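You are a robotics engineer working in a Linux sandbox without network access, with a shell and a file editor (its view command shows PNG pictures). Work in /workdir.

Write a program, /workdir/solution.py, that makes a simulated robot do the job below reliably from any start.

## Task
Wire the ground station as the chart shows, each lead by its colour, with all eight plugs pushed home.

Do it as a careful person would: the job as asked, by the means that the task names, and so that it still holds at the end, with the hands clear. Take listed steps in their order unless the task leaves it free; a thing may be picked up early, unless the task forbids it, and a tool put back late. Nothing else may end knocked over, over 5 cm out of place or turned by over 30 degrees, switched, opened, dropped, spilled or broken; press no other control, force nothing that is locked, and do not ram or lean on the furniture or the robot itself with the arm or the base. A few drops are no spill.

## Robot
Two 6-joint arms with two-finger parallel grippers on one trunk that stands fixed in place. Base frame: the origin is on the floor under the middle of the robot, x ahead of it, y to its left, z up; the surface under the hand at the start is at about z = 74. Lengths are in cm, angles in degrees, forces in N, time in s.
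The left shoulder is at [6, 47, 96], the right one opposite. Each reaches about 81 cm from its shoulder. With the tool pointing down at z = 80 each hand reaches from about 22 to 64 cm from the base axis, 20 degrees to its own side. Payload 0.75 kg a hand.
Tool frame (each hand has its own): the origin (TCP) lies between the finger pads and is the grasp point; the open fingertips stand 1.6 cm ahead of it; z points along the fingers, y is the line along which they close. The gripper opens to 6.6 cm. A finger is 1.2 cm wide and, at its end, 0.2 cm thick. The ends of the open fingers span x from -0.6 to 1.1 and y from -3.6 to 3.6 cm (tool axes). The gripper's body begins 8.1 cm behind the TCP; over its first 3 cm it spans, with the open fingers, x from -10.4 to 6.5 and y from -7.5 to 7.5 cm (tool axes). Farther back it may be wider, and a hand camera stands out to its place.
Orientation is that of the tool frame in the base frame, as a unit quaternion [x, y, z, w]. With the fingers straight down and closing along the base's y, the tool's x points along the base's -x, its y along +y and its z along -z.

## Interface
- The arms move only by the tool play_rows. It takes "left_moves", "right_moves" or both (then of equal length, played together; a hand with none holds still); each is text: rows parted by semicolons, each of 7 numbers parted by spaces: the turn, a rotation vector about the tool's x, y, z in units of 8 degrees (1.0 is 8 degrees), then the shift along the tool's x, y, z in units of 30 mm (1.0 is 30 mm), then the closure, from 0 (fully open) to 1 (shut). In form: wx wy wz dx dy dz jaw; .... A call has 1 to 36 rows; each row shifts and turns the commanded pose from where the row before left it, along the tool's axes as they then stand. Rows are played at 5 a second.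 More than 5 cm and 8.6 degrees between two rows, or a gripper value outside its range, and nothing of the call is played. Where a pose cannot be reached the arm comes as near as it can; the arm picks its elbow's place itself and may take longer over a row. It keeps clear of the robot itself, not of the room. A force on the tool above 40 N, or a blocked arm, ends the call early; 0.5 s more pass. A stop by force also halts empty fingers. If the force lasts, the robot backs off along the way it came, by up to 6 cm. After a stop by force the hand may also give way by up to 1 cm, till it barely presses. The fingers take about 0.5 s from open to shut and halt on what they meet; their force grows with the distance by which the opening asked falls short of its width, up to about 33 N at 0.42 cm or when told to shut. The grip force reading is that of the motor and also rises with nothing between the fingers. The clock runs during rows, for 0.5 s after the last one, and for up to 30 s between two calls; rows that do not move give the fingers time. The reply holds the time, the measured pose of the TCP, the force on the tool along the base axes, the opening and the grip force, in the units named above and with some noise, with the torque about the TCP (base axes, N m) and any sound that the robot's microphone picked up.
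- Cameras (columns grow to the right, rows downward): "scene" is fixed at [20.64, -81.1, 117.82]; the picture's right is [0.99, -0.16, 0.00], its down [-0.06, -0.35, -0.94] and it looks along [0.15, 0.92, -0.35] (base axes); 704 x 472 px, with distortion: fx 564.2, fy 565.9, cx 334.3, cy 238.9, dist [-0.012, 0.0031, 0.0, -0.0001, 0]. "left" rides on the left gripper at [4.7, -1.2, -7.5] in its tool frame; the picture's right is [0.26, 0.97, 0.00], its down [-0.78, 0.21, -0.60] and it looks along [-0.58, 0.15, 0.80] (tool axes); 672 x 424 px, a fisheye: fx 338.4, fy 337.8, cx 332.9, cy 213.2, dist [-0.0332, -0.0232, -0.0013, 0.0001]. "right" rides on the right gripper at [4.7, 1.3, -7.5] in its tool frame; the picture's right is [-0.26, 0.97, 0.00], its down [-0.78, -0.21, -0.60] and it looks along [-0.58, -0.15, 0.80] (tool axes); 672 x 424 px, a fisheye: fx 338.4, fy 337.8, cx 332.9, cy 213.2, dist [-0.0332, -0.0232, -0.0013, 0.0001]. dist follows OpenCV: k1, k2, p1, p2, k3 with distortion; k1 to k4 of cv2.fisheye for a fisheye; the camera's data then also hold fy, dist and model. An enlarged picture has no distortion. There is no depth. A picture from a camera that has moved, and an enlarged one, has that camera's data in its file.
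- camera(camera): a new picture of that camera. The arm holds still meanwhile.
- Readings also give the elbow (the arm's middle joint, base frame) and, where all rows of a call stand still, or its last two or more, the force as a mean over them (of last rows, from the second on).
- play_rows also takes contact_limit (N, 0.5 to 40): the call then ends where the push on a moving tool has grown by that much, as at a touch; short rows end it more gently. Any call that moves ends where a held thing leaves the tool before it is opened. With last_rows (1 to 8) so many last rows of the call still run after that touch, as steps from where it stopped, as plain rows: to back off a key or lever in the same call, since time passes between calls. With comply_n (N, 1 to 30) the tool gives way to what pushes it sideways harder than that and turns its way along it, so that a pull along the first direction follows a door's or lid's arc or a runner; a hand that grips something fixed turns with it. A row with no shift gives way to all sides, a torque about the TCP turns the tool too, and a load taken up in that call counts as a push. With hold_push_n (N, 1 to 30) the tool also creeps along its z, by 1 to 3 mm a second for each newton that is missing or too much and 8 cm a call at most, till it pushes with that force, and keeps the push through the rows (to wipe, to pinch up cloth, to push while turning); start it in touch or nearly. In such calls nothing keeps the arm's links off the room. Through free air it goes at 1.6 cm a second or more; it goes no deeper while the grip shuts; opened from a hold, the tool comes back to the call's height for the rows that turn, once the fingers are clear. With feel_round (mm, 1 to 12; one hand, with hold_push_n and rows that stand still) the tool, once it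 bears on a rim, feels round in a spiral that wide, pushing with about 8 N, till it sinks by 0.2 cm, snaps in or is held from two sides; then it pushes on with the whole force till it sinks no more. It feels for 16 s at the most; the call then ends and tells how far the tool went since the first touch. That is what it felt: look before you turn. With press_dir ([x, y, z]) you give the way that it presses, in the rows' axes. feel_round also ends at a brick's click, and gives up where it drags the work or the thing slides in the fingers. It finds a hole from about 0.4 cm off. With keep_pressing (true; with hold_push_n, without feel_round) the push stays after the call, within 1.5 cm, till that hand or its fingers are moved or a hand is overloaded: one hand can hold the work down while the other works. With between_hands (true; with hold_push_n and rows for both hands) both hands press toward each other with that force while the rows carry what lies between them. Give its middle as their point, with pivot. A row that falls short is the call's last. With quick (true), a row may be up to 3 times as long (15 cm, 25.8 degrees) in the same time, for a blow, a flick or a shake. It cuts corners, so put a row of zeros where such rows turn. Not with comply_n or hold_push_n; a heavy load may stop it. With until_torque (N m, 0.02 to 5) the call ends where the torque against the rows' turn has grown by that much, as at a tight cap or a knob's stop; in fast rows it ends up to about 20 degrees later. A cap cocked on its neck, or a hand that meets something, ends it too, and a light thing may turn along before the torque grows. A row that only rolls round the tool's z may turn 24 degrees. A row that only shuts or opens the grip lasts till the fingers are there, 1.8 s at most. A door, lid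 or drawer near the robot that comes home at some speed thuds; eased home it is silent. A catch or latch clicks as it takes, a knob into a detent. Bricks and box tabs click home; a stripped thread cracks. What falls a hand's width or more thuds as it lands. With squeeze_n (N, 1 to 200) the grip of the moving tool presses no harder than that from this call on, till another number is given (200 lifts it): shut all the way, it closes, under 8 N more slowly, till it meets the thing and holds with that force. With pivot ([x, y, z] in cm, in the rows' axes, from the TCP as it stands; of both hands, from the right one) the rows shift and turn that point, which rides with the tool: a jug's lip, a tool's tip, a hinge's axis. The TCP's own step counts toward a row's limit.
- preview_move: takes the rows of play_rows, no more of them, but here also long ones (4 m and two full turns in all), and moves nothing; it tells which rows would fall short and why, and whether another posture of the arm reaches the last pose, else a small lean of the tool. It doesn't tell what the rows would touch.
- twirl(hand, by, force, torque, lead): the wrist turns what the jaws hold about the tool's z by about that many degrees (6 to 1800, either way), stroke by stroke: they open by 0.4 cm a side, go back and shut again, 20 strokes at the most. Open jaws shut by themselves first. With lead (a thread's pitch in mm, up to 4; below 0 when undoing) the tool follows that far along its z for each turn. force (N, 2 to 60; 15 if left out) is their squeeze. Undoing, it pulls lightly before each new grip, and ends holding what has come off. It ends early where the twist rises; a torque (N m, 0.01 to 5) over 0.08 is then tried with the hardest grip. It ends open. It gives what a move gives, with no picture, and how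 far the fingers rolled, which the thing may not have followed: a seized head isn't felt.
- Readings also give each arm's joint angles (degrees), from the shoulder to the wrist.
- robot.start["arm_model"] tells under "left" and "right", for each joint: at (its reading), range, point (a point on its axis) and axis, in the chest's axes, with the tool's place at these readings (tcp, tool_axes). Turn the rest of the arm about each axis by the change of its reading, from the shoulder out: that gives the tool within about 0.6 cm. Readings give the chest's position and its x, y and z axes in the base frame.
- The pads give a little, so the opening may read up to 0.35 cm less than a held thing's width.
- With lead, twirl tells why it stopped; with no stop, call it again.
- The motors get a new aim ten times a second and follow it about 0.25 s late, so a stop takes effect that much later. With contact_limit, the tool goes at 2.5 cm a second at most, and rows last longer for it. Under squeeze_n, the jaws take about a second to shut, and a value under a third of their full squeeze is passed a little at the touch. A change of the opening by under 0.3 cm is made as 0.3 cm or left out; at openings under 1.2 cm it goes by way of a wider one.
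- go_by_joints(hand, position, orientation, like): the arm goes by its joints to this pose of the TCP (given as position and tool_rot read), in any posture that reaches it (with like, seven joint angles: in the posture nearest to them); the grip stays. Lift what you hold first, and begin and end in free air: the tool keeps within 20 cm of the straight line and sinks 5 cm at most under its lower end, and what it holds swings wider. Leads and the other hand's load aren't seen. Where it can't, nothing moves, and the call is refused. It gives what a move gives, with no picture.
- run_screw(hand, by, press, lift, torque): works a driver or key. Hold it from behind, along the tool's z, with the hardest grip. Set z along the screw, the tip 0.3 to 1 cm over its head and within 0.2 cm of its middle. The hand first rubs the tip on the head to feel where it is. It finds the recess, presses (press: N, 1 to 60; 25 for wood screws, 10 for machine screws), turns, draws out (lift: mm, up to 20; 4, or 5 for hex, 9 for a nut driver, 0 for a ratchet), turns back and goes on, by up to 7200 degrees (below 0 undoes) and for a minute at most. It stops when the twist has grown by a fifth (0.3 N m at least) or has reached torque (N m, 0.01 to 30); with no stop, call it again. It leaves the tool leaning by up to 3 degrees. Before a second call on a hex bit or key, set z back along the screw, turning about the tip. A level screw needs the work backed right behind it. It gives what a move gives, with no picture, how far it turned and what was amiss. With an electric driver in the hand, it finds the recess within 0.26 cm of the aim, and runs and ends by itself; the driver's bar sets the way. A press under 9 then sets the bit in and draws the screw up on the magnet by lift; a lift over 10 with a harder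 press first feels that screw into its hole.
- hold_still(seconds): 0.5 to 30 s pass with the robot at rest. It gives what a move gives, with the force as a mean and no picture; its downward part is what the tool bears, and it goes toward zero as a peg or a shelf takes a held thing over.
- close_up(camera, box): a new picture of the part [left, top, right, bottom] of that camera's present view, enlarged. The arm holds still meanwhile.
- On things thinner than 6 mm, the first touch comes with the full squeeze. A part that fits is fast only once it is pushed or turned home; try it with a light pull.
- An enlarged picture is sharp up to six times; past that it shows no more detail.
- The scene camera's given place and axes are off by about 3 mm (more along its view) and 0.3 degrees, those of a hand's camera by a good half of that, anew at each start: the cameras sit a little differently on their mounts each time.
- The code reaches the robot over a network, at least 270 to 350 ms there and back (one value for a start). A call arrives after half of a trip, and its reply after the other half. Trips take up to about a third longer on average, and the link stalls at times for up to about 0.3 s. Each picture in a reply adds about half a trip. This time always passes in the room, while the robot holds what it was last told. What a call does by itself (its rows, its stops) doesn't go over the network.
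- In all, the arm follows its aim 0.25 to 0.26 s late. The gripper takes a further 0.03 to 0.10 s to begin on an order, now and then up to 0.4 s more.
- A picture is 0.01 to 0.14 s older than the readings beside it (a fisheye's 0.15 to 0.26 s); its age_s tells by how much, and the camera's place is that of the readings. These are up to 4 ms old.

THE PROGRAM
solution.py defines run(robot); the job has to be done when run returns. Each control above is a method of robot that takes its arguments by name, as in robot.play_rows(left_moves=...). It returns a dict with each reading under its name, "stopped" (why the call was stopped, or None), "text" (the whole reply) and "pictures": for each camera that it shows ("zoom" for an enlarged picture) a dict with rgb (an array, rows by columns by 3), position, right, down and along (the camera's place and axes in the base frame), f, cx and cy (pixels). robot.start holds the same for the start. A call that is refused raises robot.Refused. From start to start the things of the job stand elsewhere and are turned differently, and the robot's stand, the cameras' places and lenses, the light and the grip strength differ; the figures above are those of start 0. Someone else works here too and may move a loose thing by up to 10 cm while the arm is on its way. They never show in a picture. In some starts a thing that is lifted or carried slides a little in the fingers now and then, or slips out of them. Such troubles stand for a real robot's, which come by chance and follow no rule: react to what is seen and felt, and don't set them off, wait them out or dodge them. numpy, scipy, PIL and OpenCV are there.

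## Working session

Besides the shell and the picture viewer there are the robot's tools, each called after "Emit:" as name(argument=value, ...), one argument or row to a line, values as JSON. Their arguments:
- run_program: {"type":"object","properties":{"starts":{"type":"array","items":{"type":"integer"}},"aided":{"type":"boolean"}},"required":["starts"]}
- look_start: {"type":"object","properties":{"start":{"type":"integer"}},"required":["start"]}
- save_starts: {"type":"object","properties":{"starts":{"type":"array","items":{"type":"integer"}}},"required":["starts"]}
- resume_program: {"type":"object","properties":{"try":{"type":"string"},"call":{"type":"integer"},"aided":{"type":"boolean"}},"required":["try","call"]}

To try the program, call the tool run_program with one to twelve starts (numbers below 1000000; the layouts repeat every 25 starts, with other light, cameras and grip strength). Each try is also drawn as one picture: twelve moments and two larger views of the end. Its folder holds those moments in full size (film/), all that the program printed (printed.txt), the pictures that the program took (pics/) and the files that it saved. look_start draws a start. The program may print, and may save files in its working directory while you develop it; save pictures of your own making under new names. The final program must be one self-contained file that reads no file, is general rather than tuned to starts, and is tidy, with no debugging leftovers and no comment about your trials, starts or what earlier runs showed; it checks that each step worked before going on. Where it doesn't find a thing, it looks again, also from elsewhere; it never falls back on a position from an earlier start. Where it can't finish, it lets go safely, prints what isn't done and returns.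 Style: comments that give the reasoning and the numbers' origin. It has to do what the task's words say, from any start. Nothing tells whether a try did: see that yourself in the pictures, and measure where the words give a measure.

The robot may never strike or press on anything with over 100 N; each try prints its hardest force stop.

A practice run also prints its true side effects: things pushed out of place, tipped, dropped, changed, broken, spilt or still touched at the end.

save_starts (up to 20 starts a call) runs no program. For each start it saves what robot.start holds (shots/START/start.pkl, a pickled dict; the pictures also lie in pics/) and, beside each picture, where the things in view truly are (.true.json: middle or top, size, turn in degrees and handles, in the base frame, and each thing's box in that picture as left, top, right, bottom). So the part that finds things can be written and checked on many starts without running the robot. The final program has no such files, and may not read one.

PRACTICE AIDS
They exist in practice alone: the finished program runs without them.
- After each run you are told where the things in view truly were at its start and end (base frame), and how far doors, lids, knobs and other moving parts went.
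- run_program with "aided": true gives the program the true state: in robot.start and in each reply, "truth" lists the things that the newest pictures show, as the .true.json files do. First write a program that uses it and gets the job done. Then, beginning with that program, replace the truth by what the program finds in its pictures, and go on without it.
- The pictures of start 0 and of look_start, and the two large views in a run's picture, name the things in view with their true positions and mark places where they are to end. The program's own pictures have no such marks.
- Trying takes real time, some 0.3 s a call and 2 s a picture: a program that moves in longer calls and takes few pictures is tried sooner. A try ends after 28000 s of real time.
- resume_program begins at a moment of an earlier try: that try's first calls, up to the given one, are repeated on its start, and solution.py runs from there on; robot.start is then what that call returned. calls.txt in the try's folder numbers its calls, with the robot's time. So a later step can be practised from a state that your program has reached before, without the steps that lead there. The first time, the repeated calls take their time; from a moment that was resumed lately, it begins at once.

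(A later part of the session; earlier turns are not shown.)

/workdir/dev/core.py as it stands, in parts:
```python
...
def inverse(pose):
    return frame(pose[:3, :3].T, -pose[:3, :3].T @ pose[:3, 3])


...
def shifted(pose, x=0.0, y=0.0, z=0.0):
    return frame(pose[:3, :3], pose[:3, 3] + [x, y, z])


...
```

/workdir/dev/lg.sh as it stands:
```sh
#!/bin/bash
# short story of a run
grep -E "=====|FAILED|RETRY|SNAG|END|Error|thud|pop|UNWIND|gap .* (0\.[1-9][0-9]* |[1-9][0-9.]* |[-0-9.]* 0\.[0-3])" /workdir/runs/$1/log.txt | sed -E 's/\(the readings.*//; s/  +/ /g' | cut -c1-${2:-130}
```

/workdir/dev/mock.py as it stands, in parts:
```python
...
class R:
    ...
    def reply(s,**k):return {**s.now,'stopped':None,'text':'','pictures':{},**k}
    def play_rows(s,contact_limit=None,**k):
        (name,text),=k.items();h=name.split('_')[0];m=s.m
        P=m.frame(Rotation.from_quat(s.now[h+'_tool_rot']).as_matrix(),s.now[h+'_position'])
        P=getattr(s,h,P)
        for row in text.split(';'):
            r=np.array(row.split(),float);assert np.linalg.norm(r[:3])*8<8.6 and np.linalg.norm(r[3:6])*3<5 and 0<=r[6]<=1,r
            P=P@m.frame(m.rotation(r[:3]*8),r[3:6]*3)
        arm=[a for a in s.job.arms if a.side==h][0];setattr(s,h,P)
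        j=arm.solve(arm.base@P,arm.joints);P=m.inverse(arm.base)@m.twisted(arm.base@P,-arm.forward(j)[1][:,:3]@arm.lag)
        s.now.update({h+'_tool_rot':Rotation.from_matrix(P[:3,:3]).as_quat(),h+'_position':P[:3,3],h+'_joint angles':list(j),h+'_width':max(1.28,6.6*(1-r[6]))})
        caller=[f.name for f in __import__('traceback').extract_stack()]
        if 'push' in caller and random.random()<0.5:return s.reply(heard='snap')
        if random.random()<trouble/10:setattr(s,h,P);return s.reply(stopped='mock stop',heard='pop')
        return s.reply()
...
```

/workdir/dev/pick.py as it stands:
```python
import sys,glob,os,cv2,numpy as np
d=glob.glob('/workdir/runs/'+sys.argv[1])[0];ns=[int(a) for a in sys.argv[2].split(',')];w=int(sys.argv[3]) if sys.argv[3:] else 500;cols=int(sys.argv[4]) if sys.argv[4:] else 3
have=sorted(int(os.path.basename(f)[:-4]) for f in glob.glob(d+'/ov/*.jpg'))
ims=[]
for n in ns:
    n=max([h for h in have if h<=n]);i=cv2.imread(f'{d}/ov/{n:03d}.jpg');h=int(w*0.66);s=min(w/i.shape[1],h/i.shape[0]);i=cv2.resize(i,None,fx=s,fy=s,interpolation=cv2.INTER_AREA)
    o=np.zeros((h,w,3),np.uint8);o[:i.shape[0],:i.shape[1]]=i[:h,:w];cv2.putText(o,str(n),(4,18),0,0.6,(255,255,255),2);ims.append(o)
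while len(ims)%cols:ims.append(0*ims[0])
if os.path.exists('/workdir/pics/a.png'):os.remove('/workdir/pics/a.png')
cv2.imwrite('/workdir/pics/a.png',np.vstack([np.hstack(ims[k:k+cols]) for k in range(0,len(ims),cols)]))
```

```bash
cd /workdir; sed -i "s/def play_rows(s,contact_limit=None,\*\*k)/def play_rows(s,**k)/" dev/mock.py; python - <<'E'
s=open('/workdir/dev/mock.py').read()
s=s.replace("""        if 'push' in caller and random.random()<0.5:return s.reply(heard='snap')""","""        if 'push' in caller and 'strain' in caller:
            Q=m.inverse(arm.base)@m.shifted(arm.base@s.before,x=0.3);s.now.update({h+'_tool_rot':Rotation.from_matrix(Q[:3,:3]).as_quat(),h+'_position':Q[:3,3]})
            if random.random()<0.3:return s.reply(heard='snap')""").replace("        P=getattr(s,h,P)\n","        s.before=P;P=getattr(s,h,P)\n")
open('/workdir/dev/mock.py','w').write(s)
E
(timeout 550 python dev/mock.py 1 0 14 > /tmp/m1.txt 2>&1 &  timeout 550 python dev/mock.py 3 0.07 25 > /tmp/m3.txt 2>&1; wait); cat /tmp/m1.txt; echo; cat /tmp/m3.txt
```

```text
[3] ===== black [-8.95 14.96] left 15 [-19.   6.]
[17] ===== red [-6.39  7.55] left 25 POWER OUT B
[43] ===== red [-9.62  1.17] left 25 RECEIVER DC IN
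[68] ===== yellow [ -8.68 -11.04] right 25 [-15.    1.5]
[83] ===== white [ -8.11 -19.54] right 15 MONITOR AV IN
[108] ===== white [ -4.94 -25.96] right 15 RECORDER AV OUT
[131] ===== yellow [-15.    1.5] left 25 RECEIVER AV OUT
[157] ===== yellow [-6.84 -4.05] right 25 RECORDER AV IN
[181] ===== black [-7.12 21.85] left 15 POWER OUT A
[213] ===== black [-19.   6.] right 25 MONITOR DC IN
[266] END 8

[3] ===== black [-10.78  20.25] left 15 POWER OUT A
[31] ===== black [-14.67  14.24] left 25 [-19.   6.]
[45] ===== red [-6.75  8.36] left 25 POWER OUT B
[74] ===== red [-4.54  1.56] right 25 RECEIVER DC IN
[87] FAILED the plug had to be drawn clear first
[89] ===== red [-4.54  1.56] right 35 RECEIVER DC IN
[114] ===== yellow [ -5.71 -11.04] right 25 [-15.  -6.]
[128] ===== yellow [-6.43 -3.84] right 35 RECEIVER AV OUT
[153] ===== white [-11.9  -16.15] right 25 MONITOR AV IN
[178] ===== white [-13.69 -23.16] right 15 RECORDER AV OUT
[201] ===== yellow [-15.  -6.] right 25 RECORDER AV IN
[225] ===== black [-19.   6.] right 25 MONITOR DC IN
[263] ===== yellow RECORDER AV IN right 25 RECORDER AV IN
[299] ===== white MONITOR AV IN right 25 MONITOR AV IN
[349] END 8
```

Emit:
run_program(
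  starts=[3,7,27,29,30,31,33,34,35,37,38,40],
)

```text
start 3: the program ran to its end; ended at 623 s after 314 calls; force stops 0; side effects: none; picture: runs/018_start3/film.png
truly, at the start (base frame, cm): power lead middle [33.6, -3.8, 74.3]; power plug middle [43.4, 3.1, 74.7], turned -72.0 degrees; power plug middle [45.6, -3.7, 74.7], turned -72.0 degrees; power lead middle [27.8, 18.2, 74.3]; power plug middle [39.4, 15.0, 74.7], turned -123.0 degrees; power plug middle [35.5, 9.0, 74.7], turned -123.0 degrees; video lead middle [32.4, -13.9, 74.3]; video plug middle [43.7, -9.1, 74.7], turned -84.0 degrees; video plug middle [44.4, -16.3, 74.7], turned -84.0 degrees; video lead middle [25.9, -22.0, 74.3]; video plug middle [38.2, -21.4, 74.7], turned -104.0 degrees; video plug middle [36.4, -28.4, 74.7], turned -104.0 degrees; propeller carton middle [42.0, 36.0, 74.9], turned -6.0 degrees
truly, at the end (base frame, cm): power lead middle [38.1, 7.1, 76.2]; power plug middle [49.3, 11.6, 78.4], turned -90.0 degrees; power plug middle [49.3, 4.2, 78.4], turned -90.0 degrees; power lead middle [39.8, 4.2, 76.7]; power plug middle [49.2, 16.4, 78.4], turned -90.0 degrees; power plug middle [49.3, -8.6, 78.4], turned -90.0 degrees; video lead middle [40.1, -12.1, 77.7]; video plug middle [49.5, -22.2, 78.4], turned -28.0 degrees; video plug middle [49.5, -0.6, 78.4], turned -90.0 degrees; video lead middle [38.2, -21.0, 76.2]; video plug middle [49.5, -14.6, 78.4], turned -90.0 degrees; video plug middle [49.5, -27.0, 78.4], turned -90.0 degrees; propeller carton middle [42.0, 36.0, 74.9], turned -6.0 degrees; brown pizza-style box right front ear middle [32.6, 46.4, 74.1], turned to -0.0 degrees (shut 90.0, open 0.0); brown pizza-style box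 right side middle [41.8, 46.4, 74.1], turned to 0.0 degrees (shut 90.0, open 0.0); brown pizza-style box wall top middle [30.0, 57.5, 74.1], turned to -0.0 degrees (shut 90.0, open 0.0)
truly, parts that move: brown pizza-style box right front ear turns from 90 (shut) to 0 (open) degrees: -0 at the start, -0 to -0 on the way, -0 at the end; brown pizza-style box right side turns from 90 (shut) to 0 (open) degrees: 0 at the start, 0 to 0 on the way, 0 at the end; brown pizza-style box wall top turns from 90 (shut) to 0 (open) degrees: -0 at the start, -0 to -0 on the way, -0 at the end; brown pizza-style box right back ear turns from 90 (shut) to 0 (open) degrees: 0 at the start, 0 to 0 on the way, 0 at the end; brown pizza-style box front wall turns from 90 (shut) to 0 (open) degrees: -0 at the start, -0 to -0 on the way, -0 at the end

start 7: the program ran to its end; ended at 844 s after 438 calls; force stops 1, the hardest at 53 N; side effects: none; picture: runs/018_start7/film.png
truly, at the start (base frame, cm): power lead middle [36.3, -13.4, 74.4]; power plug middle [45.8, -6.1, 74.7], turned -68.0 degrees; power plug middle [47.6, -11.2, 74.7], turned -61.0 degrees; power lead middle [34.5, 7.5, 74.3]; power plug middle [46.4, 5.1, 74.7], turned -118.0 degrees; power plug middle [42.9, -1.2, 74.7], turned -119.0 degrees; video lead middle [39.0, -19.5, 74.4]; video plug middle [52.0, -19.7, 74.7], turned -102.0 degrees; video plug middle [48.2, -26.2, 74.7], turned -102.0 degrees; video lead middle [31.2, -39.4, 74.3]; video plug middle [39.8, -30.7, 74.7], turned -62.0 degrees; video plug middle [43.2, -37.0, 74.7], turned -62.0 degrees; propeller carton middle [47.0, 26.0, 74.9], turned -6.0 degrees
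truly, at the end (base frame, cm): power lead middle [44.0, -5.5, 76.4]; power plug middle [54.3, 1.6, 78.4], turned -89.0 degrees; power plug middle [54.2, -5.8, 78.4], turned -89.0 degrees; power lead middle [44.8, -6.0, 76.2]; power plug middle [54.3, 6.4, 78.4], turned -89.0 degrees; power plug middle [54.3, -18.6, 78.4], turned -91.0 degrees; video lead middle [44.9, -19.9, 76.2]; video plug middle [54.5, -10.6, 78.4], turned -90.0 degrees; video plug middle [54.5, -32.2, 78.4], turned -91.0 degrees; video lead middle [43.2, -30.9, 76.3]; video plug middle [54.5, -24.6, 78.4], turned -90.0 degrees; video plug middle [54.5, -37.0, 78.4], turned -90.0 degrees; brown pizza-style box right front ear middle [37.6, 36.4, 74.1], turned to -0.0 degrees (shut 90.0, open 0.0); brown pizza-style box inner wall middle [32.3, 47.5, 74.1], turned to -0.0 degrees (shut 90.0, open 0.0); brown pizza-style box wall top middle [35.0, 47.5, 74.1], turned to -0.0 degrees (shut 90.0, open 0.0); brown pizza-style box front wall middle [37.8, 47.5, 74.1], turned to -0.0 degrees (shut 90.0, open 0.0)
truly, parts that move: brown pizza-style box right front ear turns from 90 (shut) to 0 (open) degrees: -0 at the start, -0 to -0 on the way, -0 at the end; brown pizza-style box inner wall turns from 90 (shut) to 0 (open) degrees: -0 at the start, -0 to -0 on the way, -0 at the end; brown pizza-style box wall top turns from 90 (shut) to 0 (open) degrees: -0 at the start, -0 to -0 on the way, -0 at the end; brown pizza-style box front wall turns from 90 (shut) to 0 (open) degrees: -0 at the start, -0 to -0 on the way, -0 at the end; brown pizza-style box right side turns from 90 (shut) to 0 (open) degrees: 0 at the start, 0 to 0 on the way, 0 at the end; brown pizza-style box right back ear turns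 from 90 (shut) to 0 (open) degrees: 0 at the start, 0 to 0 on the way, 0 at the end; brown pizza-style box right lid wing turns from 90 (shut) to 0 (open) degrees: 0 at the start, 0 to 0 on the way, 0 at the end

start 27: the program ran to its end; ended at 698 s after 360 calls; force stops 0; side effects: none; picture: runs/018_start27/film.png
truly, at the start (base frame, cm): power lead middle [32.1, 6.3, 74.3]; power plug middle [43.8, 3.6, 74.7], turned -120.0 degrees; power plug middle [40.1, -2.7, 74.7], turned -121.0 degrees; power lead middle [33.7, 14.7, 74.4]; power plug middle [45.3, 17.3, 74.7], turned -91.0 degrees; power plug middle [45.1, 11.0, 74.7], turned -94.0 degrees; video lead middle [29.0, -12.9, 74.3]; video plug middle [39.8, -7.2, 74.7], turned -79.0 degrees; video plug middle [41.2, -14.3, 74.7], turned -79.0 degrees; video lead middle [31.9, -21.1, 74.3]; video plug middle [43.7, -17.7, 74.7], turned -92.0 degrees; video plug middle [43.5, -24.9, 74.7], turned -92.0 degrees; propeller carton middle [42.0, 36.0, 74.9], turned -6.0 degrees
truly, at the end (base frame, cm): power lead middle [39.2, 6.1, 76.4]; power plug middle [49.3, 4.2, 78.4], turned -90.0 degrees; power plug middle [49.2, 11.6, 78.4], turned -91.0 degrees; power lead middle [39.8, 3.8, 76.6]; power plug middle [49.3, 16.4, 78.4], turned -90.0 degrees; power plug middle [49.2, -8.6, 78.4], turned -91.0 degrees; video lead middle [39.2, -11.3, 76.4]; video plug middle [49.5, -0.6, 78.4], turned -90.0 degrees; video plug middle [49.5, -22.2, 78.4], turned -90.0 degrees; video lead middle [38.2, -20.9, 76.2]; video plug middle [49.5, -14.6, 78.4], turned -90.0 degrees; video plug middle [49.5, -27.0, 78.4], turned -90.0 degrees; propeller carton middle [42.0, 36.0, 74.9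], turned -6.0 degrees; brown pizza-style box right front ear middle [32.6, 46.4, 74.1], turned to -0.0 degrees (shut 90.0, open 0.0); brown pizza-style box right side middle [41.8, 46.4, 74.1], turned to 0.0 degrees (shut 90.0, open 0.0); brown pizza-style box wall top middle [30.0, 57.5, 74.1], turned to -0.0 degrees (shut 90.0, open 0.0)
truly, parts that move: brown pizza-style box right front ear turns from 90 (shut) to 0 (open) degrees: -0 at the start, -0 to -0 on the way, -0 at the end; brown pizza-style box right side turns from 90 (shut) to 0 (open) degrees: 0 at the start, 0 to 0 on the way, 0 at the end; brown pizza-style box wall top turns from 90 (shut) to 0 (open) degrees: -0 at the start, -0 to -0 on the way, -0 at the end; brown pizza-style box right back ear turns from 90 (shut) to 0 (open) degrees: 0 at the start, 0 to 0 on the way, 0 at the end

start 29: the program ran to its end; ended at 758 s after 364 calls; force stops 0; side effects: none; picture: runs/018_start29/film.png
truly, at the start (base frame, cm): power lead middle [30.5, 2.9, 74.3]; power plug middle [42.5, 3.3, 74.7], turned -105.0 degrees; power plug middle [40.6, -3.7, 74.7], turned -106.0 degrees; power lead middle [35.5, 13.4, 74.3]; power plug middle [45.0, 20.9, 74.7], turned -69.0 degrees; power plug middle [47.5, 14.1, 74.7], turned -69.0 degrees; video lead middle [29.2, -7.1, 74.3]; video plug middle [41.1, -9.8, 74.7], turned -120.0 degrees; video plug middle [37.6, -16.0, 74.7], turned -120.0 degrees; video lead middle [32.5, -21.4, 74.3]; video plug middle [44.6, -23.5, 74.7], turned -117.0 degrees; video plug middle [41.3, -29.9, 74.7], turned -117.0 degrees; propeller carton middle [42.0, 36.0, 74.9], turned -6.0 degrees
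truly, at the end (base frame, cm): power lead middle [38.1, 7.6, 76.3]; power plug middle [49.3, 11.6, 78.4], turned -90.0 degrees; power plug middle [49.3, 4.2, 78.4], turned -90.0 degrees; power lead middle [42.5, 3.1, 77.9]; power plug middle [49.3, 16.4, 78.4], turned -89.0 degrees; power plug middle [49.2, -8.6, 78.5], turned 150.0 degrees; video lead middle [41.2, -11.4, 77.0]; video plug middle [49.5, -22.2, 78.4], turned -91.0 degrees; video plug middle [49.5, -0.6, 78.4], turned -89.0 degrees; video lead middle [38.2, -20.6, 76.2]; video plug middle [49.5, -14.6, 78.4], turned -90.0 degrees; video plug middle [49.4, -27.0, 78.4], turned -90.0 degrees; propeller carton middle [42.0, 36.0, 74.9], turned -6.0 degrees; brown pizza-style box right front ear middle [32.6, 46.4, 74.1], turned to -0.0 degrees (shut 90.0, open 0.0); brown pizza-style box right side middle [41.8, 46.4, 74.1], turned to 0.0 degrees (shut 90.0, open 0.0); brown pizza-style box front wall middle [32.8, 57.5, 74.1], turned to -0.0 degrees (shut 90.0, open 0.0)
truly, parts that move: brown pizza-style box right front ear turns from 90 (shut) to 0 (open) degrees: -0 at the start, -0 to -0 on the way, -0 at the end; brown pizza-style box right side turns from 90 (shut) to 0 (open) degrees: 0 at the start, 0 to 0 on the way, 0 at the end; brown pizza-style box wall top turns from 90 (shut) to 0 (open) degrees: -0 at the start, -0 to -0 on the way, -0 at the end; brown pizza-style box right back ear turns from 90 (shut) to 0 (open) degrees: 0 at the start, 0 to 0 on the way, 0 at the end; brown pizza-style box front wall turns from 90 (shut) to 0 (open) degrees: -0 at the start, -0 to -0 on the way, -0 at the end; brown pizza-style box right lid wing turns from 90 (shut) to 0 (open) degrees: 0 at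 the start, 0 to 0 on the way, 0 at the end

start 30: the program ran to its end; ended at 782 s after 407 calls; force stops 1, the hardest at 40 N; side effects: none; picture: runs/018_start30/film.png
truly, at the start (base frame, cm): power lead middle [35.9, 3.4, 74.3]; power plug middle [47.7, 5.5, 74.7], turned -97.0 degrees; power plug middle [46.8, -1.6, 74.7], turned -97.0 degrees; power lead middle [26.5, 14.6, 74.3]; power plug middle [38.5, 15.6, 74.7], turned -102.0 degrees; power plug middle [37.0, 8.6, 74.7], turned -102.0 degrees; video lead middle [28.2, -2.0, 74.4]; video plug middle [39.4, 2.8, 74.7], turned -84.0 degrees; video plug middle [40.2, -4.4, 74.7], turned -84.0 degrees; video lead middle [29.5, -15.0, 74.3]; video plug middle [41.0, -19.3, 74.7], turned -127.0 degrees; video plug middle [36.6, -25.0, 74.7], turned -127.0 degrees; propeller carton middle [42.0, 36.0, 74.9], turned -6.0 degrees
truly, at the end (base frame, cm): power lead middle [40.4, 3.3, 76.0]; power plug middle [49.3, 11.6, 78.4], turned -89.0 degrees; power plug middle [49.2, 1.4, 76.5], turned -94.0 degrees; power lead middle [39.7, 4.0, 76.5]; power plug middle [49.3, 16.4, 78.4], turned -90.0 degrees; power plug middle [49.3, -8.6, 78.3], turned -90.0 degrees; video lead middle [39.2, -11.4, 76.3]; video plug middle [49.5, -0.6, 78.4], turned -90.0 degrees; video plug middle [49.5, -22.2, 78.4], turned -90.0 degrees; video lead middle [38.2, -20.9, 76.2]; video plug middle [49.5, -14.6, 78.4], turned -90.0 degrees; video plug middle [49.5, -27.0, 78.4], turned -90.0 degrees; propeller carton middle [42.0, 36.0, 74.9], turned -6.0 degrees; brown pizza-style box right front ear middle [32.6, 46.4, 74.1], turned to -0.0 degrees (shut 90.0, open 0.0); brown pizza-style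 box right side middle [41.8, 46.4, 74.1], turned to 0.0 degrees (shut 90.0, open 0.0); brown pizza-style box wall top middle [30.0, 57.5, 74.1], turned to -0.0 degrees (shut 90.0, open 0.0)
truly, parts that move: brown pizza-style box right front ear turns from 90 (shut) to 0 (open) degrees: -0 at the start, -0 to -0 on the way, -0 at the end; brown pizza-style box right side turns from 90 (shut) to 0 (open) degrees: 0 at the start, 0 to 0 on the way, 0 at the end; brown pizza-style box wall top turns from 90 (shut) to 0 (open) degrees: -0 at the start, -0 to -0 on the way, -0 at the end; brown pizza-style box right back ear turns from 90 (shut) to 0 (open) degrees: 0 at the start, 0 to 0 on the way, 0 at the end
Not done: the red plug is not home in RECEIVER DC IN.

start 31: the program ran to its end; ended at 583 s after 302 calls; force stops 0; side effects: none; picture: runs/018_start31/film.png
truly, at the start (base frame, cm): power lead middle [39.7, 15.1, 74.3]; power plug middle [50.7, 20.2, 74.7], turned -80.0 degrees; power plug middle [51.5, 13.1, 74.7], turned -83.0 degrees; power lead middle [30.9, 23.2, 74.3]; power plug middle [42.6, 20.7, 74.7], turned -119.0 degrees; power plug middle [39.0, 14.4, 74.8], turned -120.0 degrees; video lead middle [31.2, 8.1, 74.3]; video plug middle [43.5, 7.4, 74.7], turned -109.0 degrees; video plug middle [40.9, 0.7, 74.7], turned -111.0 degrees; video lead middle [29.9, -15.8, 74.3]; video plug middle [42.1, -16.5, 74.7], turned -110.0 degrees; video plug middle [39.6, -23.2, 74.7], turned -110.0 degrees; propeller carton middle [47.0, 41.0, 74.9], turned -6.0 degrees
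truly, at the end (base frame, cm): power lead middle [43.1, 12.5, 76.2]; power plug middle [54.3, 16.6, 78.4], turned -90.0 degrees; power plug middle [54.2, 9.2, 78.4], turned -90.0 degrees; power lead middle [44.7, 8.8, 77.0]; power plug middle [54.3, 21.4, 78.4], turned -90.0 degrees; power plug middle [54.3, -3.6, 78.4], turned -90.0 degrees; video lead middle [44.1, -6.3, 76.5]; video plug middle [54.5, 4.4, 78.4], turned -90.0 degrees; video plug middle [54.5, -17.2, 78.4], turned -90.0 degrees; video lead middle [43.2, -15.6, 76.2]; video plug middle [54.5, -9.6, 78.4], turned -90.0 degrees; video plug middle [54.5, -22.0, 78.4], turned -90.0 degrees
truly, parts that move: brown pizza-style box right front ear turns from 90 (shut) to 0 (open) degrees: -0 at the start, -0 to -0 on the way, -0 at the end; brown pizza-style box right side turns from 90 (shut) to 0 (open) degrees: 0 at the start, 0 to 0 on the way, 0 at the end; brown pizza-style box inner wall turns from 90 (shut) to 0 (open) degrees: -0 at the start, -0 to -0 on the way, -0 at the end; brown pizza-style box right back ear turns from 90 (shut) to 0 (open) degrees: 0 at the start, 0 to 0 on the way, 0 at the end; brown pizza-style box right lid wing turns from 90 (shut) to 0 (open) degrees: 0 at the start, 0 to 0 on the way, 0 at the end

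start 33: the program ran to its end; ended at 624 s after 333 calls; force stops 0; side effects: none; picture: runs/018_start33/film.png
truly, at the start (base frame, cm): power lead middle [29.2, -2.9, 74.3]; power plug middle [38.4, 4.8, 74.7], turned -67.0 degrees; power plug middle [41.2, -1.8, 74.7], turned -67.0 degrees; power lead middle [31.0, 12.0, 74.3]; power plug middle [39.1, 20.9, 74.7], turned -60.0 degrees; power plug middle [42.7, 14.7, 74.7], turned -60.0 degrees; video lead middle [28.3, -13.8, 74.3]; video plug middle [38.1, -6.4, 74.7], turned -70.0 degrees; video plug middle [40.5, -13.2, 74.7], turned -70.0 degrees; video lead middle [26.1, -26.3, 74.3]; video plug middle [37.9, -23.3, 74.7], turned -93.0 degrees; video plug middle [37.6, -30.5, 74.7], turned -93.0 degrees; propeller carton middle [37.0, 36.0, 74.9], turned -6.0 degrees
truly, at the end (base frame, cm): power lead middle [33.1, 7.7, 76.3]; power plug middle [44.3, 11.6, 78.4], turned -90.0 degrees; power plug middle [44.3, 4.2, 78.4], turned -90.0 degrees; power lead middle [34.7, 3.8, 76.8]; power plug middle [44.3, 16.4, 78.4], turned -90.0 degrees; power plug middle [44.3, -8.6, 78.4], turned -90.0 degrees; video lead middle [36.2, -11.3, 76.9]; video plug middle [44.5, -22.2, 78.4], turned -91.0 degrees; video plug middle [44.5, -0.6, 78.4], turned -89.0 degrees; video lead middle [33.2, -20.6, 76.2]; video plug middle [44.5, -14.6, 78.4], turned -90.0 degrees; video plug middle [44.5, -27.0, 78.4], turned -90.0 degrees; propeller carton middle [37.0, 36.0, 74.9], turned -6.0 degrees; brown pizza-style box right front ear middle [27.6, 46.4, 74.1], turned to -0.0 degrees (shut 90.0, open 0.0); brown pizza-style box right side middle [36.8, 46.4, 74.1], turned to 0.0 degrees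 (shut 90.0, open 0.0); brown pizza-style box right back ear middle [45.9, 46.5, 74.1], turned to 0.0 degrees (shut 90.0, open 0.0)
truly, parts that move: brown pizza-style box right front ear turns from 90 (shut) to 0 (open) degrees: -0 at the start, -0 to -0 on the way, -0 at the end; brown pizza-style box right side turns from 90 (shut) to 0 (open) degrees: 0 at the start, 0 to 0 on the way, 0 at the end; brown pizza-style box right back ear turns from 90 (shut) to 0 (open) degrees: 0 at the start, 0 to 0 on the way, 0 at the end; brown pizza-style box right lid wing turns from 90 (shut) to 0 (open) degrees: 0 at the start, 0 to 0 on the way, 0 at the end; brown pizza-style box front wall turns from 90 (shut) to 0 (open) degrees: -0 at the start, -0 to -0 on the way, -0 at the end

start 34: the program ran to its end; ended at 717 s after 359 calls; force stops 0; side effects: none; picture: runs/018_start34/film.png
truly, at the start (base frame, cm): power lead middle [28.8, -6.8, 74.3]; power plug middle [40.0, -2.5, 74.7], turned -86.0 degrees; power plug middle [40.5, -9.7, 74.7], turned -86.0 degrees; power lead middle [27.9, -4.0, 74.4]; power plug middle [38.8, 1.0, 74.7], turned -83.0 degrees; power plug middle [39.8, -6.1, 74.7], turned -83.0 degrees; video lead middle [28.6, -25.5, 74.3]; video plug middle [39.4, -20.2, 74.7], turned -76.0 degrees; video plug middle [40.9, -26.6, 74.7], turned -80.0 degrees; video lead middle [29.0, -38.1, 74.3]; video plug middle [40.5, -35.3, 74.7], turned -89.0 degrees; video plug middle [40.9, -40.6, 74.7], turned -90.0 degrees; propeller carton middle [42.0, 26.0, 74.9], turned -6.0 degrees; brown pizza-style box right front ear middle [32.6, 36.4, 74.1], turned to -0.0 degrees (shut 90.0, open 0.0); brown pizza-style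 box right side middle [41.8, 36.4, 74.1], turned to 0.0 degrees (shut 90.0, open 0.0); brown pizza-style box right back ear middle [50.9, 36.5, 74.1], turned to 0.0 degrees (shut 90.0, open 0.0)
truly, at the end (base frame, cm): power lead middle [39.3, -3.7, 76.1]; power plug middle [49.3, -5.8, 78.4], turned -90.0 degrees; power plug middle [49.3, 1.6, 78.4], turned -90.0 degrees; power lead middle [40.5, -7.0, 76.9]; power plug middle [49.3, 6.4, 78.4], turned -90.0 degrees; power plug middle [49.3, -18.6, 78.4], turned -91.0 degrees; video lead middle [39.2, -21.4, 76.3]; video plug middle [49.5, -10.6, 78.4], turned -90.0 degrees; video plug middle [49.5, -32.2, 78.4], turned -90.0 degrees; video lead middle [38.2, -30.6, 76.3]; video plug middle [49.5, -24.6, 78.4], turned -90.0 degrees; video plug middle [49.5, -37.0, 78.4], turned -90.0 degrees; brown pizza-style box right front ear middle [32.6, 36.4, 74.1], turned to -0.0 degrees (shut 90.0, open 0.0); brown pizza-style box wall top middle [30.0, 47.5, 74.1], turned to -0.0 degrees (shut 90.0, open 0.0); brown pizza-style box right side middle [41.8, 36.4, 74.1], turned to 0.0 degrees (shut 90.0, open 0.0); brown pizza-style box inner wall middle [27.3, 47.5, 74.1], turned to -0.0 degrees (shut 90.0, open 0.0)
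truly, parts that move: brown pizza-style box right front ear turns from 90 (shut) to 0 (open) degrees: -0 at the start, -0 to -0 on the way, -0 at the end; brown pizza-style box right side turns from 90 (shut) to 0 (open) degrees: 0 at the start, 0 to 0 on the way, 0 at the end; brown pizza-style box right back ear turns from 90 (shut) to 0 (open) degrees: 0 at the start, 0 to 0 on the way, 0 at the end; brown pizza-style box wall top turns from 90 (shut) to 0 (open) degrees: -0 at the start, -0 to -0 on the way, -0 at the end; brown pizza-style box front wall turns from 90 (shut) to 0 (open) degrees: -0 at the start, -0 to -0 on the way, -0 at the end; brown pizza-style box right lid wing turns from 90 (shut) to 0 (open) degrees: 0 at the start, 0 to 0 on the way, 0 at the end; brown pizza-style box inner wall turns from 90 (shut) to 0 (open) degrees: -0 at the start, -0 to -0 on the way, -0 at the end

start 35: the program ran to its end; ended at 624 s after 325 calls; force stops 0; side effects: none; picture: runs/018_start35/film.png
truly, at the start (base frame, cm): power lead middle [35.2, 5.8, 74.5]; power plug middle [46.9, 3.8, 74.7], turned -118.0 degrees; power plug middle [43.9, -2.5, 74.7], turned -120.0 degrees; power lead middle [33.4, 12.8, 74.3]; power plug middle [43.7, 19.2, 74.7], turned -75.0 degrees; power plug middle [45.5, 12.2, 74.7], turned -76.0 degrees; video lead middle [28.3, -15.4, 74.3]; video plug middle [38.5, -8.7, 74.7], turned -74.0 degrees; video plug middle [40.5, -15.7, 74.7], turned -74.0 degrees; video lead middle [31.3, -28.9, 74.3]; video plug middle [41.3, -21.7, 74.7], turned -71.0 degrees; video plug middle [43.6, -28.5, 74.7], turned -71.0 degrees; propeller carton middle [42.0, 36.0, 74.9], turned -6.0 degrees
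truly, at the end (base frame, cm): power lead middle [39.0, 5.1, 76.9]; power plug middle [49.3, 11.6, 78.4], turned -90.0 degrees; power plug middle [49.3, 4.2, 78.4], turned -90.0 degrees; power lead middle [39.7, 4.0, 76.8]; power plug middle [49.3, 16.4, 78.4], turned -89.0 degrees; power plug middle [49.3, -8.6, 78.4], turned -90.0 degrees; video lead middle [40.6, -11.6, 77.1]; video plug middle [49.5, -22.2, 78.4], turned -91.0 degrees; video plug middle [49.5, -0.6, 78.4], turned -90.0 degrees; video lead middle [38.2, -20.9, 76.1]; video plug middle [49.5, -27.0, 78.4], turned -90.0 degrees; propeller carton middle [42.0, 36.0, 74.9], turned -6.0 degrees; brown pizza-style box right side middle [41.8, 46.4, 74.1], turned to 0.0 degrees (shut 90.0, open 0.0); brown pizza-style box right back ear middle [50.9, 46.5, 74.1], turned to 0.0 degrees (shut 90.0, open 0.0); brown pizza-style box middle [41.8, 57.5, 74.1], turned -90.0 degrees; brown pizza-style box back wall middle [50.9, 57.5, 74.1], turned to -0.0 degrees (shut 90.0, open 0.0)
truly, parts that move: brown pizza-style box right front ear turns from 90 (shut) to 0 (open) degrees: -0 at the start, -0 to -0 on the way, -0 at the end; brown pizza-style box right side turns from 90 (shut) to 0 (open) degrees: 0 at the start, 0 to 0 on the way, 0 at the end; brown pizza-style box wall top turns from 90 (shut) to 0 (open) degrees: -0 at the start, -0 to -0 on the way, -0 at the end; brown pizza-style box right back ear turns from 90 (shut) to 0 (open) degrees: 0 at the start, 0 to 0 on the way, 0 at the end; brown pizza-style box front wall turns from 90 (shut) to 0 (open) degrees: -0 at the start, -0 to -0 on the way, -0 at the end; brown pizza-style box right lid wing turns from 90 (shut) to 0 (open) degrees: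 0 at the start, 0 to 0 on the way, 0 at the end; brown pizza-style box back wall turns from 90 (shut) to 0 (open) degrees: -0 at the start, -0 to -0 on the way, -0 at the end

start 37: the program ran to its end; ended at 791 s after 393 calls; force stops 0; side effects: none; picture: runs/018_start37/film.png
truly, at the start (base frame, cm): power lead middle [32.5, 2.9, 74.3]; power plug middle [43.4, 8.0, 74.7], turned -82.0 degrees; power plug middle [44.3, 0.9, 74.7], turned -82.0 degrees; power lead middle [29.5, 14.0, 74.3]; power plug middle [39.7, 20.5, 74.7], turned -75.0 degrees; power plug middle [41.6, 13.5, 74.7], turned -75.0 degrees; video lead middle [34.1, -17.5, 74.3]; video plug middle [42.9, -9.1, 74.7], turned -63.0 degrees; video plug middle [46.2, -15.5, 74.7], turned -64.0 degrees; video lead middle [34.5, -32.1, 74.3]; video plug middle [44.7, -25.2, 74.7], turned -73.0 degrees; video plug middle [46.8, -32.1, 74.7], turned -73.0 degrees; propeller carton middle [42.0, 36.0, 74.9], turned -6.0 degrees
truly, at the end (base frame, cm): power lead middle [38.9, 4.6, 76.4]; power plug middle [49.3, 11.6, 78.4], turned -89.0 degrees; power plug middle [49.3, 4.2, 78.4], turned -90.0 degrees; power lead middle [42.6, 4.5, 77.7]; power plug middle [49.3, 16.4, 78.4], turned -90.0 degrees; power plug middle [49.3, -8.6, 78.4], turned 159.0 degrees; video lead middle [41.2, -11.4, 77.0]; video plug middle [49.5, -22.2, 78.4], turned -91.0 degrees; video plug middle [49.5, -0.6, 78.4], turned -89.0 degrees; video lead middle [38.2, -20.6, 76.2]; video plug middle [49.5, -14.6, 78.4], turned -90.0 degrees; video plug middle [49.5, -27.0, 78.4], turned -90.0 degrees; propeller carton middle [42.0, 36.0, 74.9], turned -6.0 degrees; brown pizza-style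 box right side middle [41.8, 46.4, 74.1], turned to 0.0 degrees (shut 90.0, open 0.0); brown pizza-style box wall top middle [30.0, 57.5, 74.1], turned to -0.0 degrees (shut 90.0, open 0.0); brown pizza-style box front wall middle [32.8, 57.5, 74.1], turned to -0.0 degrees (shut 90.0, open 0.0)
truly, parts that move: brown pizza-style box right front ear turns from 90 (shut) to 0 (open) degrees: -0 at the start, -0 to -0 on the way, -0 at the end; brown pizza-style box right side turns from 90 (shut) to 0 (open) degrees: 0 at the start, 0 to 0 on the way, 0 at the end; brown pizza-style box wall top turns from 90 (shut) to 0 (open) degrees: -0 at the start, -0 to -0 on the way, -0 at the end; brown pizza-style box right back ear turns from 90 (shut) to 0 (open) degrees: 0 at the start, 0 to 0 on the way, 0 at the end; brown pizza-style box right lid wing turns from 90 (shut) to 0 (open) degrees: 0 at the start, 0 to 0 on the way, 0 at the end; brown pizza-style box front wall turns from 90 (shut) to 0 (open) degrees: -0 at the start, -0 to -0 on the way, -0 at the end

start 38: the program ran to its end; ended at 898 s after 476 calls; force stops 0; side effects: none; picture: runs/018_start38/film.png
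truly, at the start (base frame, cm): power lead middle [28.2, -0.6, 74.3]; power plug middle [40.2, 0.1, 74.7], turned -104.0 degrees; power plug middle [38.4, -6.8, 74.7], turned -104.0 degrees; power lead middle [36.3, 18.7, 74.3]; power plug middle [47.7, 14.7, 74.7], turned -127.0 degrees; power plug middle [43.4, 8.9, 74.7], turned -127.0 degrees; video lead middle [30.6, -19.3, 74.3]; video plug middle [41.0, -12.9, 74.7], turned -75.0 degrees; video plug middle [42.8, -19.9, 74.7], turned -76.0 degrees; video lead middle [32.5, -37.6, 74.3]; video plug middle [40.9, -28.7, 74.7], turned -60.0 degrees; video plug middle [44.5, -34.9, 74.7], turned -61.0 degrees; propeller carton middle [42.0, 31.0, 74.9], turned -6.0 degrees; brown pizza-style box right front ear middle [32.6, 41.4, 74.1], turned to -0.0 degrees (shut 90.0, open 0.0); brown pizza-style box right side middle [41.8, 41.4, 74.1], turned to 0.0 degrees (shut 90.0, open 0.0)
truly, at the end (base frame, cm): power lead middle [40.1, 0.9, 76.0]; power plug middle [49.3, -0.8, 78.4], turned -90.0 degrees; power plug middle [49.3, 6.6, 78.5], turned -90.0 degrees; power lead middle [39.7, -1.4, 76.4]; power plug middle [49.3, 11.3, 78.4], turned -88.0 degrees; power plug middle [49.3, -13.6, 78.4], turned -90.0 degrees; video lead middle [44.1, -13.8, 76.8]; video plug middle [49.5, -27.2, 78.4], turned 179.0 degrees; video plug middle [49.5, -5.6, 78.4], turned 123.0 degrees; video lead middle [38.2, -25.6, 76.1]; video plug middle [49.5, -19.6, 78.4], turned -90.0 degrees; video plug middle [49.5, -32.0, 78.4], turned -90.0 degrees; brown pizza-style box right front ear middle [32.6, 41.4, 74.1], turned to -0.0 degrees (shut 90.0, open 0.0); propeller carton middle [42.0, 31.0, 74.9], turned -6.0 degrees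; brown pizza-style box right side middle [41.8, 41.4, 74.1], turned to 0.0 degrees (shut 90.0, open 0.0); brown pizza-style box wall top middle [30.0, 52.5, 74.1], turned to -0.0 degrees (shut 90.0, open 0.0)
truly, parts that move: brown pizza-style box right front ear turns from 90 (shut) to 0 (open) degrees: -0 at the start, -0 to -0 on the way, -0 at the end; brown pizza-style box right side turns from 90 (shut) to 0 (open) degrees: 0 at the start, 0 to 0 on the way, 0 at the end; brown pizza-style box wall top turns from 90 (shut) to 0 (open) degrees: -0 at the start, -0 to -0 on the way, -0 at the end; brown pizza-style box right back ear turns from 90 (shut) to 0 (open) degrees: 0 at the start, 0 to 0 on the way, 0 at the end; brown pizza-style box right lid wing turns from 90 (shut) to 0 (open) degrees: 0 at the start, 0 to 0 on the way, 0 at the end

start 40: the program ran to its end; ended at 661 s after 362 calls; force stops 0; side effects: none; picture: runs/018_start40/film.png
truly, at the start (base frame, cm): power lead middle [31.8, -1.6, 74.3]; power plug middle [41.7, 5.2, 74.7], turned -73.0 degrees; power plug middle [43.8, -1.6, 74.7], turned -73.0 degrees; power lead middle [34.1, 23.2, 74.3]; power plug middle [46.1, 22.2, 74.7], turned -112.0 degrees; power plug middle [43.4, 15.6, 74.7], turned -112.0 degrees; video lead middle [32.1, -11.4, 74.3]; video plug middle [44.3, -10.7, 74.7], turned -104.0 degrees; video plug middle [42.6, -17.7, 74.7], turned -104.0 degrees; video lead middle [33.3, -31.1, 74.3]; video plug middle [43.7, -24.7, 74.7], turned -75.0 degrees; video plug middle [45.5, -31.6, 74.7], turned -75.0 degrees; propeller carton middle [42.0, 36.0, 74.9], turned -6.0 degrees; brown pizza-style box right front ear middle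 [32.6, 46.4, 74.1], turned to -0.0 degrees (shut 90.0, open 0.0); brown pizza-style box right side middle [41.8, 46.4, 74.1], turned to 0.0 degrees (shut 90.0, open 0.0)
truly, at the end (base frame, cm): power lead middle [38.1, 7.2, 76.1]; power plug middle [49.3, 11.6, 78.3], turned -90.0 degrees; power plug middle [49.3, 4.2, 78.4], turned -90.0 degrees; power lead middle [39.7, 3.8, 77.2]; power plug middle [49.2, -8.6, 78.3], turned 90.0 degrees; power plug middle [49.3, 16.4, 78.5], turned 90.0 degrees; video lead middle [41.1, -11.3, 77.1]; video plug middle [49.5, -22.2, 78.4], turned -90.0 degrees; video plug middle [49.5, -0.6, 78.4], turned -89.0 degrees; video lead middle [38.2, -20.5, 76.2]; video plug middle [49.5, -14.6, 78.4], turned -90.0 degrees; video plug middle [49.5, -27.0, 78.4], turned -90.0 degrees; propeller carton middle [42.0, 36.0, 74.9], turned -6.0 degrees; brown pizza-style box right front ear middle [32.6, 46.4, 74.1], turned to -0.0 degrees (shut 90.0, open 0.0); brown pizza-style box right side middle [41.8, 46.4, 74.1], turned to 0.0 degrees (shut 90.0, open 0.0); brown pizza-style box wall top middle [30.0, 57.5, 74.1], turned to -0.0 degrees (shut 90.0, open 0.0)
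truly, parts that move: brown pizza-style box right front ear turns from 90 (shut) to 0 (open) degrees: -0 at the start, -0 to -0 on the way, -0 at the end; brown pizza-style box right side turns from 90 (shut) to 0 (open) degrees: 0 at the start, 0 to 0 on the way, 0 at the end; brown pizza-style box wall top turns from 90 (shut) to 0 (open) degrees: -0 at the start, -0 to -0 on the way, -0 at the end; brown pizza-style box right back ear turns from 90 (shut) to 0 (open) degrees: 0 at the start, 0 to 0 on the way, 0 at the end; brown pizza-style box right lid wing turns from 90 (shut) to 0 (open) degrees: 0 at the start, 0 to 0 on the way, 0 at the end
```

```bash
cd /workdir; for s in 3 27 29 31 33 34 35 37 38 40 7; do echo "--- $s"; dev/lg.sh 018_start$s 110 | grep -B1 -vE "=====|END" | grep -v '^--'; done; echo "--- 30";  dev/lg.sh 018_start30 130
```

```text
--- 3
[256] ===== black [-18.7 3.7] right 15 MONITOR DC IN
[258] FAILED the plug is not where it was seen
--- 27
[231] ===== red [-10.2 17.1] left 15 POWER OUT B
[235] SNAG MONITOR DC IN 0.31 0.79
[244] TEXT heard: thud
[244] FAILED the plug had to be drawn clear first
[260] ===== red [-11.7 25.8] left 25 POWER OUT B
[264] SNAG MONITOR DC IN 0.31 2.4
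[272] FAILED the plug had to be drawn clear first
--- 29
[189] ===== black [-3.2 19.2] left -25 [-19. 3.]
[192] FAILED the plug is not where it was seen
[274] ===== black [-19.6 11.5] left 35 MONITOR DC IN
[288] FAILED the plug had to be drawn clear first
[288] UNWIND
--- 31
[243] ===== black [-11. 22.6] left 25 POWER OUT A
[245] FAILED the plug is not where it was seen
--- 33
[186] ===== black [-3. 19.8] left -25 [-21. 0.]
[189] FAILED the plug is not where it was seen
[191] ===== black [-2.7 19.9] left 25 MONITOR DC IN
[212] RETRY
--- 34
[215] ===== red [-16.1 20.1] right 25 POWER OUT B
[237] RETRY
[247] RETRY
[267] ===== white [ -9.8 -24.7] right 15 MONITOR AV IN
[269] FAILED the plug is not where it was seen
--- 35
--- 37
[230] ===== black [-13.1 11.3] right 35 MONITOR DC IN
[233] FAILED the plug is not where it was seen
[236] ===== black [-13.7 11.5] left 0 [-21. 3.]
[239] FAILED the plug is not where it was seen
[239] ===== black [-12.9 11.2] right 25 MONITOR DC IN
[246] FAILED the fingers missed the plug
[249] ===== black [-13.2 11.3] left 35 MONITOR DC IN
[262] FAILED the plug had to be drawn clear first
[278] ===== black [-18.9 1. ] right 15 MONITOR DC IN
[299] FAILED the plug does not go in
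[335] ===== red [-14. 22.3] left 25 POWER OUT B
[338] FAILED the plug is not where it was seen
--- 38
[52] ===== yellow [-8. -9.6] right 15 RECEIVER AV OUT
[73] RETRY
[160] ===== yellow [-8.9 -1. ] right 25 RECORDER AV IN
[192] RETRY
[220] ===== black [-18.7 5.4] right 25 MONITOR DC IN
[222] FAILED the plug is not where it was seen
[260] ===== red [-2.5 6.6] left 35 RECEIVER DC IN
[263] FAILED a seated plug leaves the fingers no room
[266] ===== red POWER OUT B left 35 [-19. 16.5]
[276] TEXT heard: pop
[315] ===== red [-2. 5.8] left 35 RECEIVER DC IN
[317] FAILED a seated plug leaves the fingers no room
[317] ===== yellow RECEIVER AV OUT right 15 [-13. -4.5]
[327] TEXT heard: pop
[336] ===== red [-2.3 5.4] right 35 RECEIVER DC IN
[357] RETRY
[419] ===== red [-15.7 17.3] left 25 POWER OUT B
[459] gap RECEIVER DC IN 0.1 1.0
--- 40
[3] ===== red [-8.9 10.4] left 25 POWER OUT B
[59] FAILED the plug does not go in
--- 7
[5] ===== black [-9.1 20.2] left 25 POWER OUT A
[49] FAILED the plug does not go in
[71] ===== red [-9.7 9.8] left 35 POWER OUT B
[73] FAILED the plug is not where it was seen
[73] ===== red [-7.9 5. ] right 0 [-11. -6.]
[76] FAILED the plug is not where it was seen
[139] ===== yellow [ -7.6 -10.7] right 25 [-11. -6.]
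[141] FAILED the plug is not where it was seen
[239] ===== yellow [-1.5 -1.9] right 15 RECEIVER AV OUT
[242] FAILED stopped in row 9 (right hand): the force on the tool passed its limit at 53 N 
[242] ===== yellow [-1.7 -2.1] right 25 RECEIVER AV OUT
[263] RETRY
[289] RETRY
[291] FAILED the plug does not go in
[299] ===== yellow [-8.4 -0.1] right 35 RECEIVER AV OUT
[309] FAILED the plug sits badly in the fingers
[346] ===== black [-16.1 19.4] left 25 [-21. 21.]
[349] FAILED the plug is not where it was seen
--- 30
[5] ===== white [-14.1 -19.4] right 25 RECORDER AV OUT
[40] ===== white [ -9. -14.2] right 25 MONITOR AV IN
[70] ===== yellow [-10.6 0.8] right 25 RECORDER AV IN
[105] ===== black [-12.1 20.7] left 25 POWER OUT A
[142] ===== black [-13.2 13.1] left 25 [-17. 9.]
[157] ===== red [-2.8 10.8] left 25 [-7. 27.]
[161] SNAG POWER OUT A 0.3600000000000001 1.1099999999999999
[169] FAILED the plug had to be drawn clear first
[171] ===== red [-3.7 3.7] right 25 [-21. 9.]
[186] ===== yellow [-24. 6.6] right 25 RECEIVER AV OUT
[215] RETRY
[239] RETRY
[265] ===== red [-6.9 14.8] left 25 POWER OUT B
[311] ===== black [-13.5 7.3] left 25 [-19. 7.5]
[336] ===== black [-17.8 6.7] right 15 MONITOR DC IN
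[407] END 7
```

```bash
cd /workdir; L(){ awk -F'[][]' -v a=$2 -v b=$3 '$2>=a && $2<=b' runs/018_start$1/log.txt | grep -v orient| sed -E 's/np.float64//; s/  +/ /g'| cut -c1-${4:-150}; }; L 30 142 186 | grep -v plug\ ; L 30 265 272; L 30 300 312| grep -E "loose|==="; L 30 365 407 | grep -E "loose|===" | tail -3;  python dev/pick.py 018_start30 142,159,161,171,173,186,267,311,400 560
```

```text
[142] loose red(-4,4,-6:1.18) yellow(-11,7,54:0.77) red(-3,11,-6:0.69) black(-13,13,-27:1.04)
[142] order 36.8 black 13 ('MONITOR DC IN', (15.6)) [0. 0. 0. 0.] [0. 0.9 0. 0. ]
[142] relay 20.2
[142] ===== black [-13.2 13.1] left 25 [-17. 9.]
[145] loose red(-4,4,-6:0.69) yellow(-11,7,54:0.69) red(-3,11,-9:1.03) black(-13,14,-24:1.15)
[148] down [-7.3 9.7 7.5] [ 0.13 -0.04 -0.09]
[149] width 1.29
[157] loose red(-4,4,-6:1.16) yellow(-11,7,54:0.87) black(-16,8,-48:0.92) red(-3,11,-6:1.07)
[157] order 29.9 red 4 ('POWER OUT B', (1.8)) [0. 0. 0. 0.] [0. 0. 0. 0.5]
[157] relay 24.4
[157] ===== red [-2.8 10.8] left 25 [-7. 27.]
[159] loose red(-4,4,-9:1.16) yellow(-11,7,54:0.69) black(-16,8,-48:0.69) red(-3,11,-6:1.08)
[161] SNAG POWER OUT A 0.3600000000000001 1.1099999999999999
[162] down [-9.2 9.3 4.3] [-0.07 -0.07 0.12]
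[163] width 1.29
[163] DRAG [-7. 15.]
[171] loose red(-4,4,-6:0.93) yellow(-11,7,54:0.86) black(-16,8,-51:1.13) red(-7,15,0:0.91)
[171] order 40.3 red 4 ('POWER OUT B', (1.8)) [0. 0. 0. 0.] [0. 0. 0. 1.]
[171] relay 24.9
[171] ===== red [-3.7 3.7] right 25 [-21. 9.]
[174] loose red(-4,4,-6:1.19) yellow(-11,7,54:0.69) black(-16,8,-51:0.69) red(-7,15,0:0.69)
[177] down [-10.3 -12.7 4.7] [0.07 0.13 0.01]
[178] width 1.29
[186] loose yellow(-24,7,96:0.77) black(-16,8,-54:1.08) red(-19,10,-3:0.94) red(-7,15,6:0.78)
[186] order 21.3 yellow 7 ('RECEIVER AV OUT', (1.0)) [0. 0. 0. 0.] [0. 0. 0. 0.]
[186] ===== yellow [-24. 6.6] right 25 RECEIVER AV OUT
[265] plug [(92, 108), (8, 17), (1, 23)] [ 0.03 0.03 0.03 0.74 -0.43 0.39]
[265] gap RECEIVER AV OUT -0.03 0.8
[265] order 18.1 red 15 ('POWER OUT B', (0.0)) [0. 0. 0.] [0. 0. 0.]
[265] ===== red [-6.9 14.8] left 25 POWER OUT B
[268] loose black(-16,8,-60:0.69) red(-19,10,-39:0.69) red(-6,16,18:1.19)
[270] plug [(79, 105), (15, 16), (11, 14)] [ 0.21 0.06 -0.06 1.13 1.54 0.35]
[271] down [-5.3 6.3 3.8] [0.19 0.03 0.1 ]
[272] width 1.29
[302] loose black(-14,8,-66:0.69)
[304] loose black(-14,8,-66:1.00)
[306] loose black(-14,8,-66:1.05)
[308] loose black(-14,8,-66:0.89)
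[311] loose black(-14,7,-69:0.81)
[311] ===== black [-13.5 7.3] left 25 [-19. 7.5]
[400] loose 
[402] loose 
[405] loose 
```

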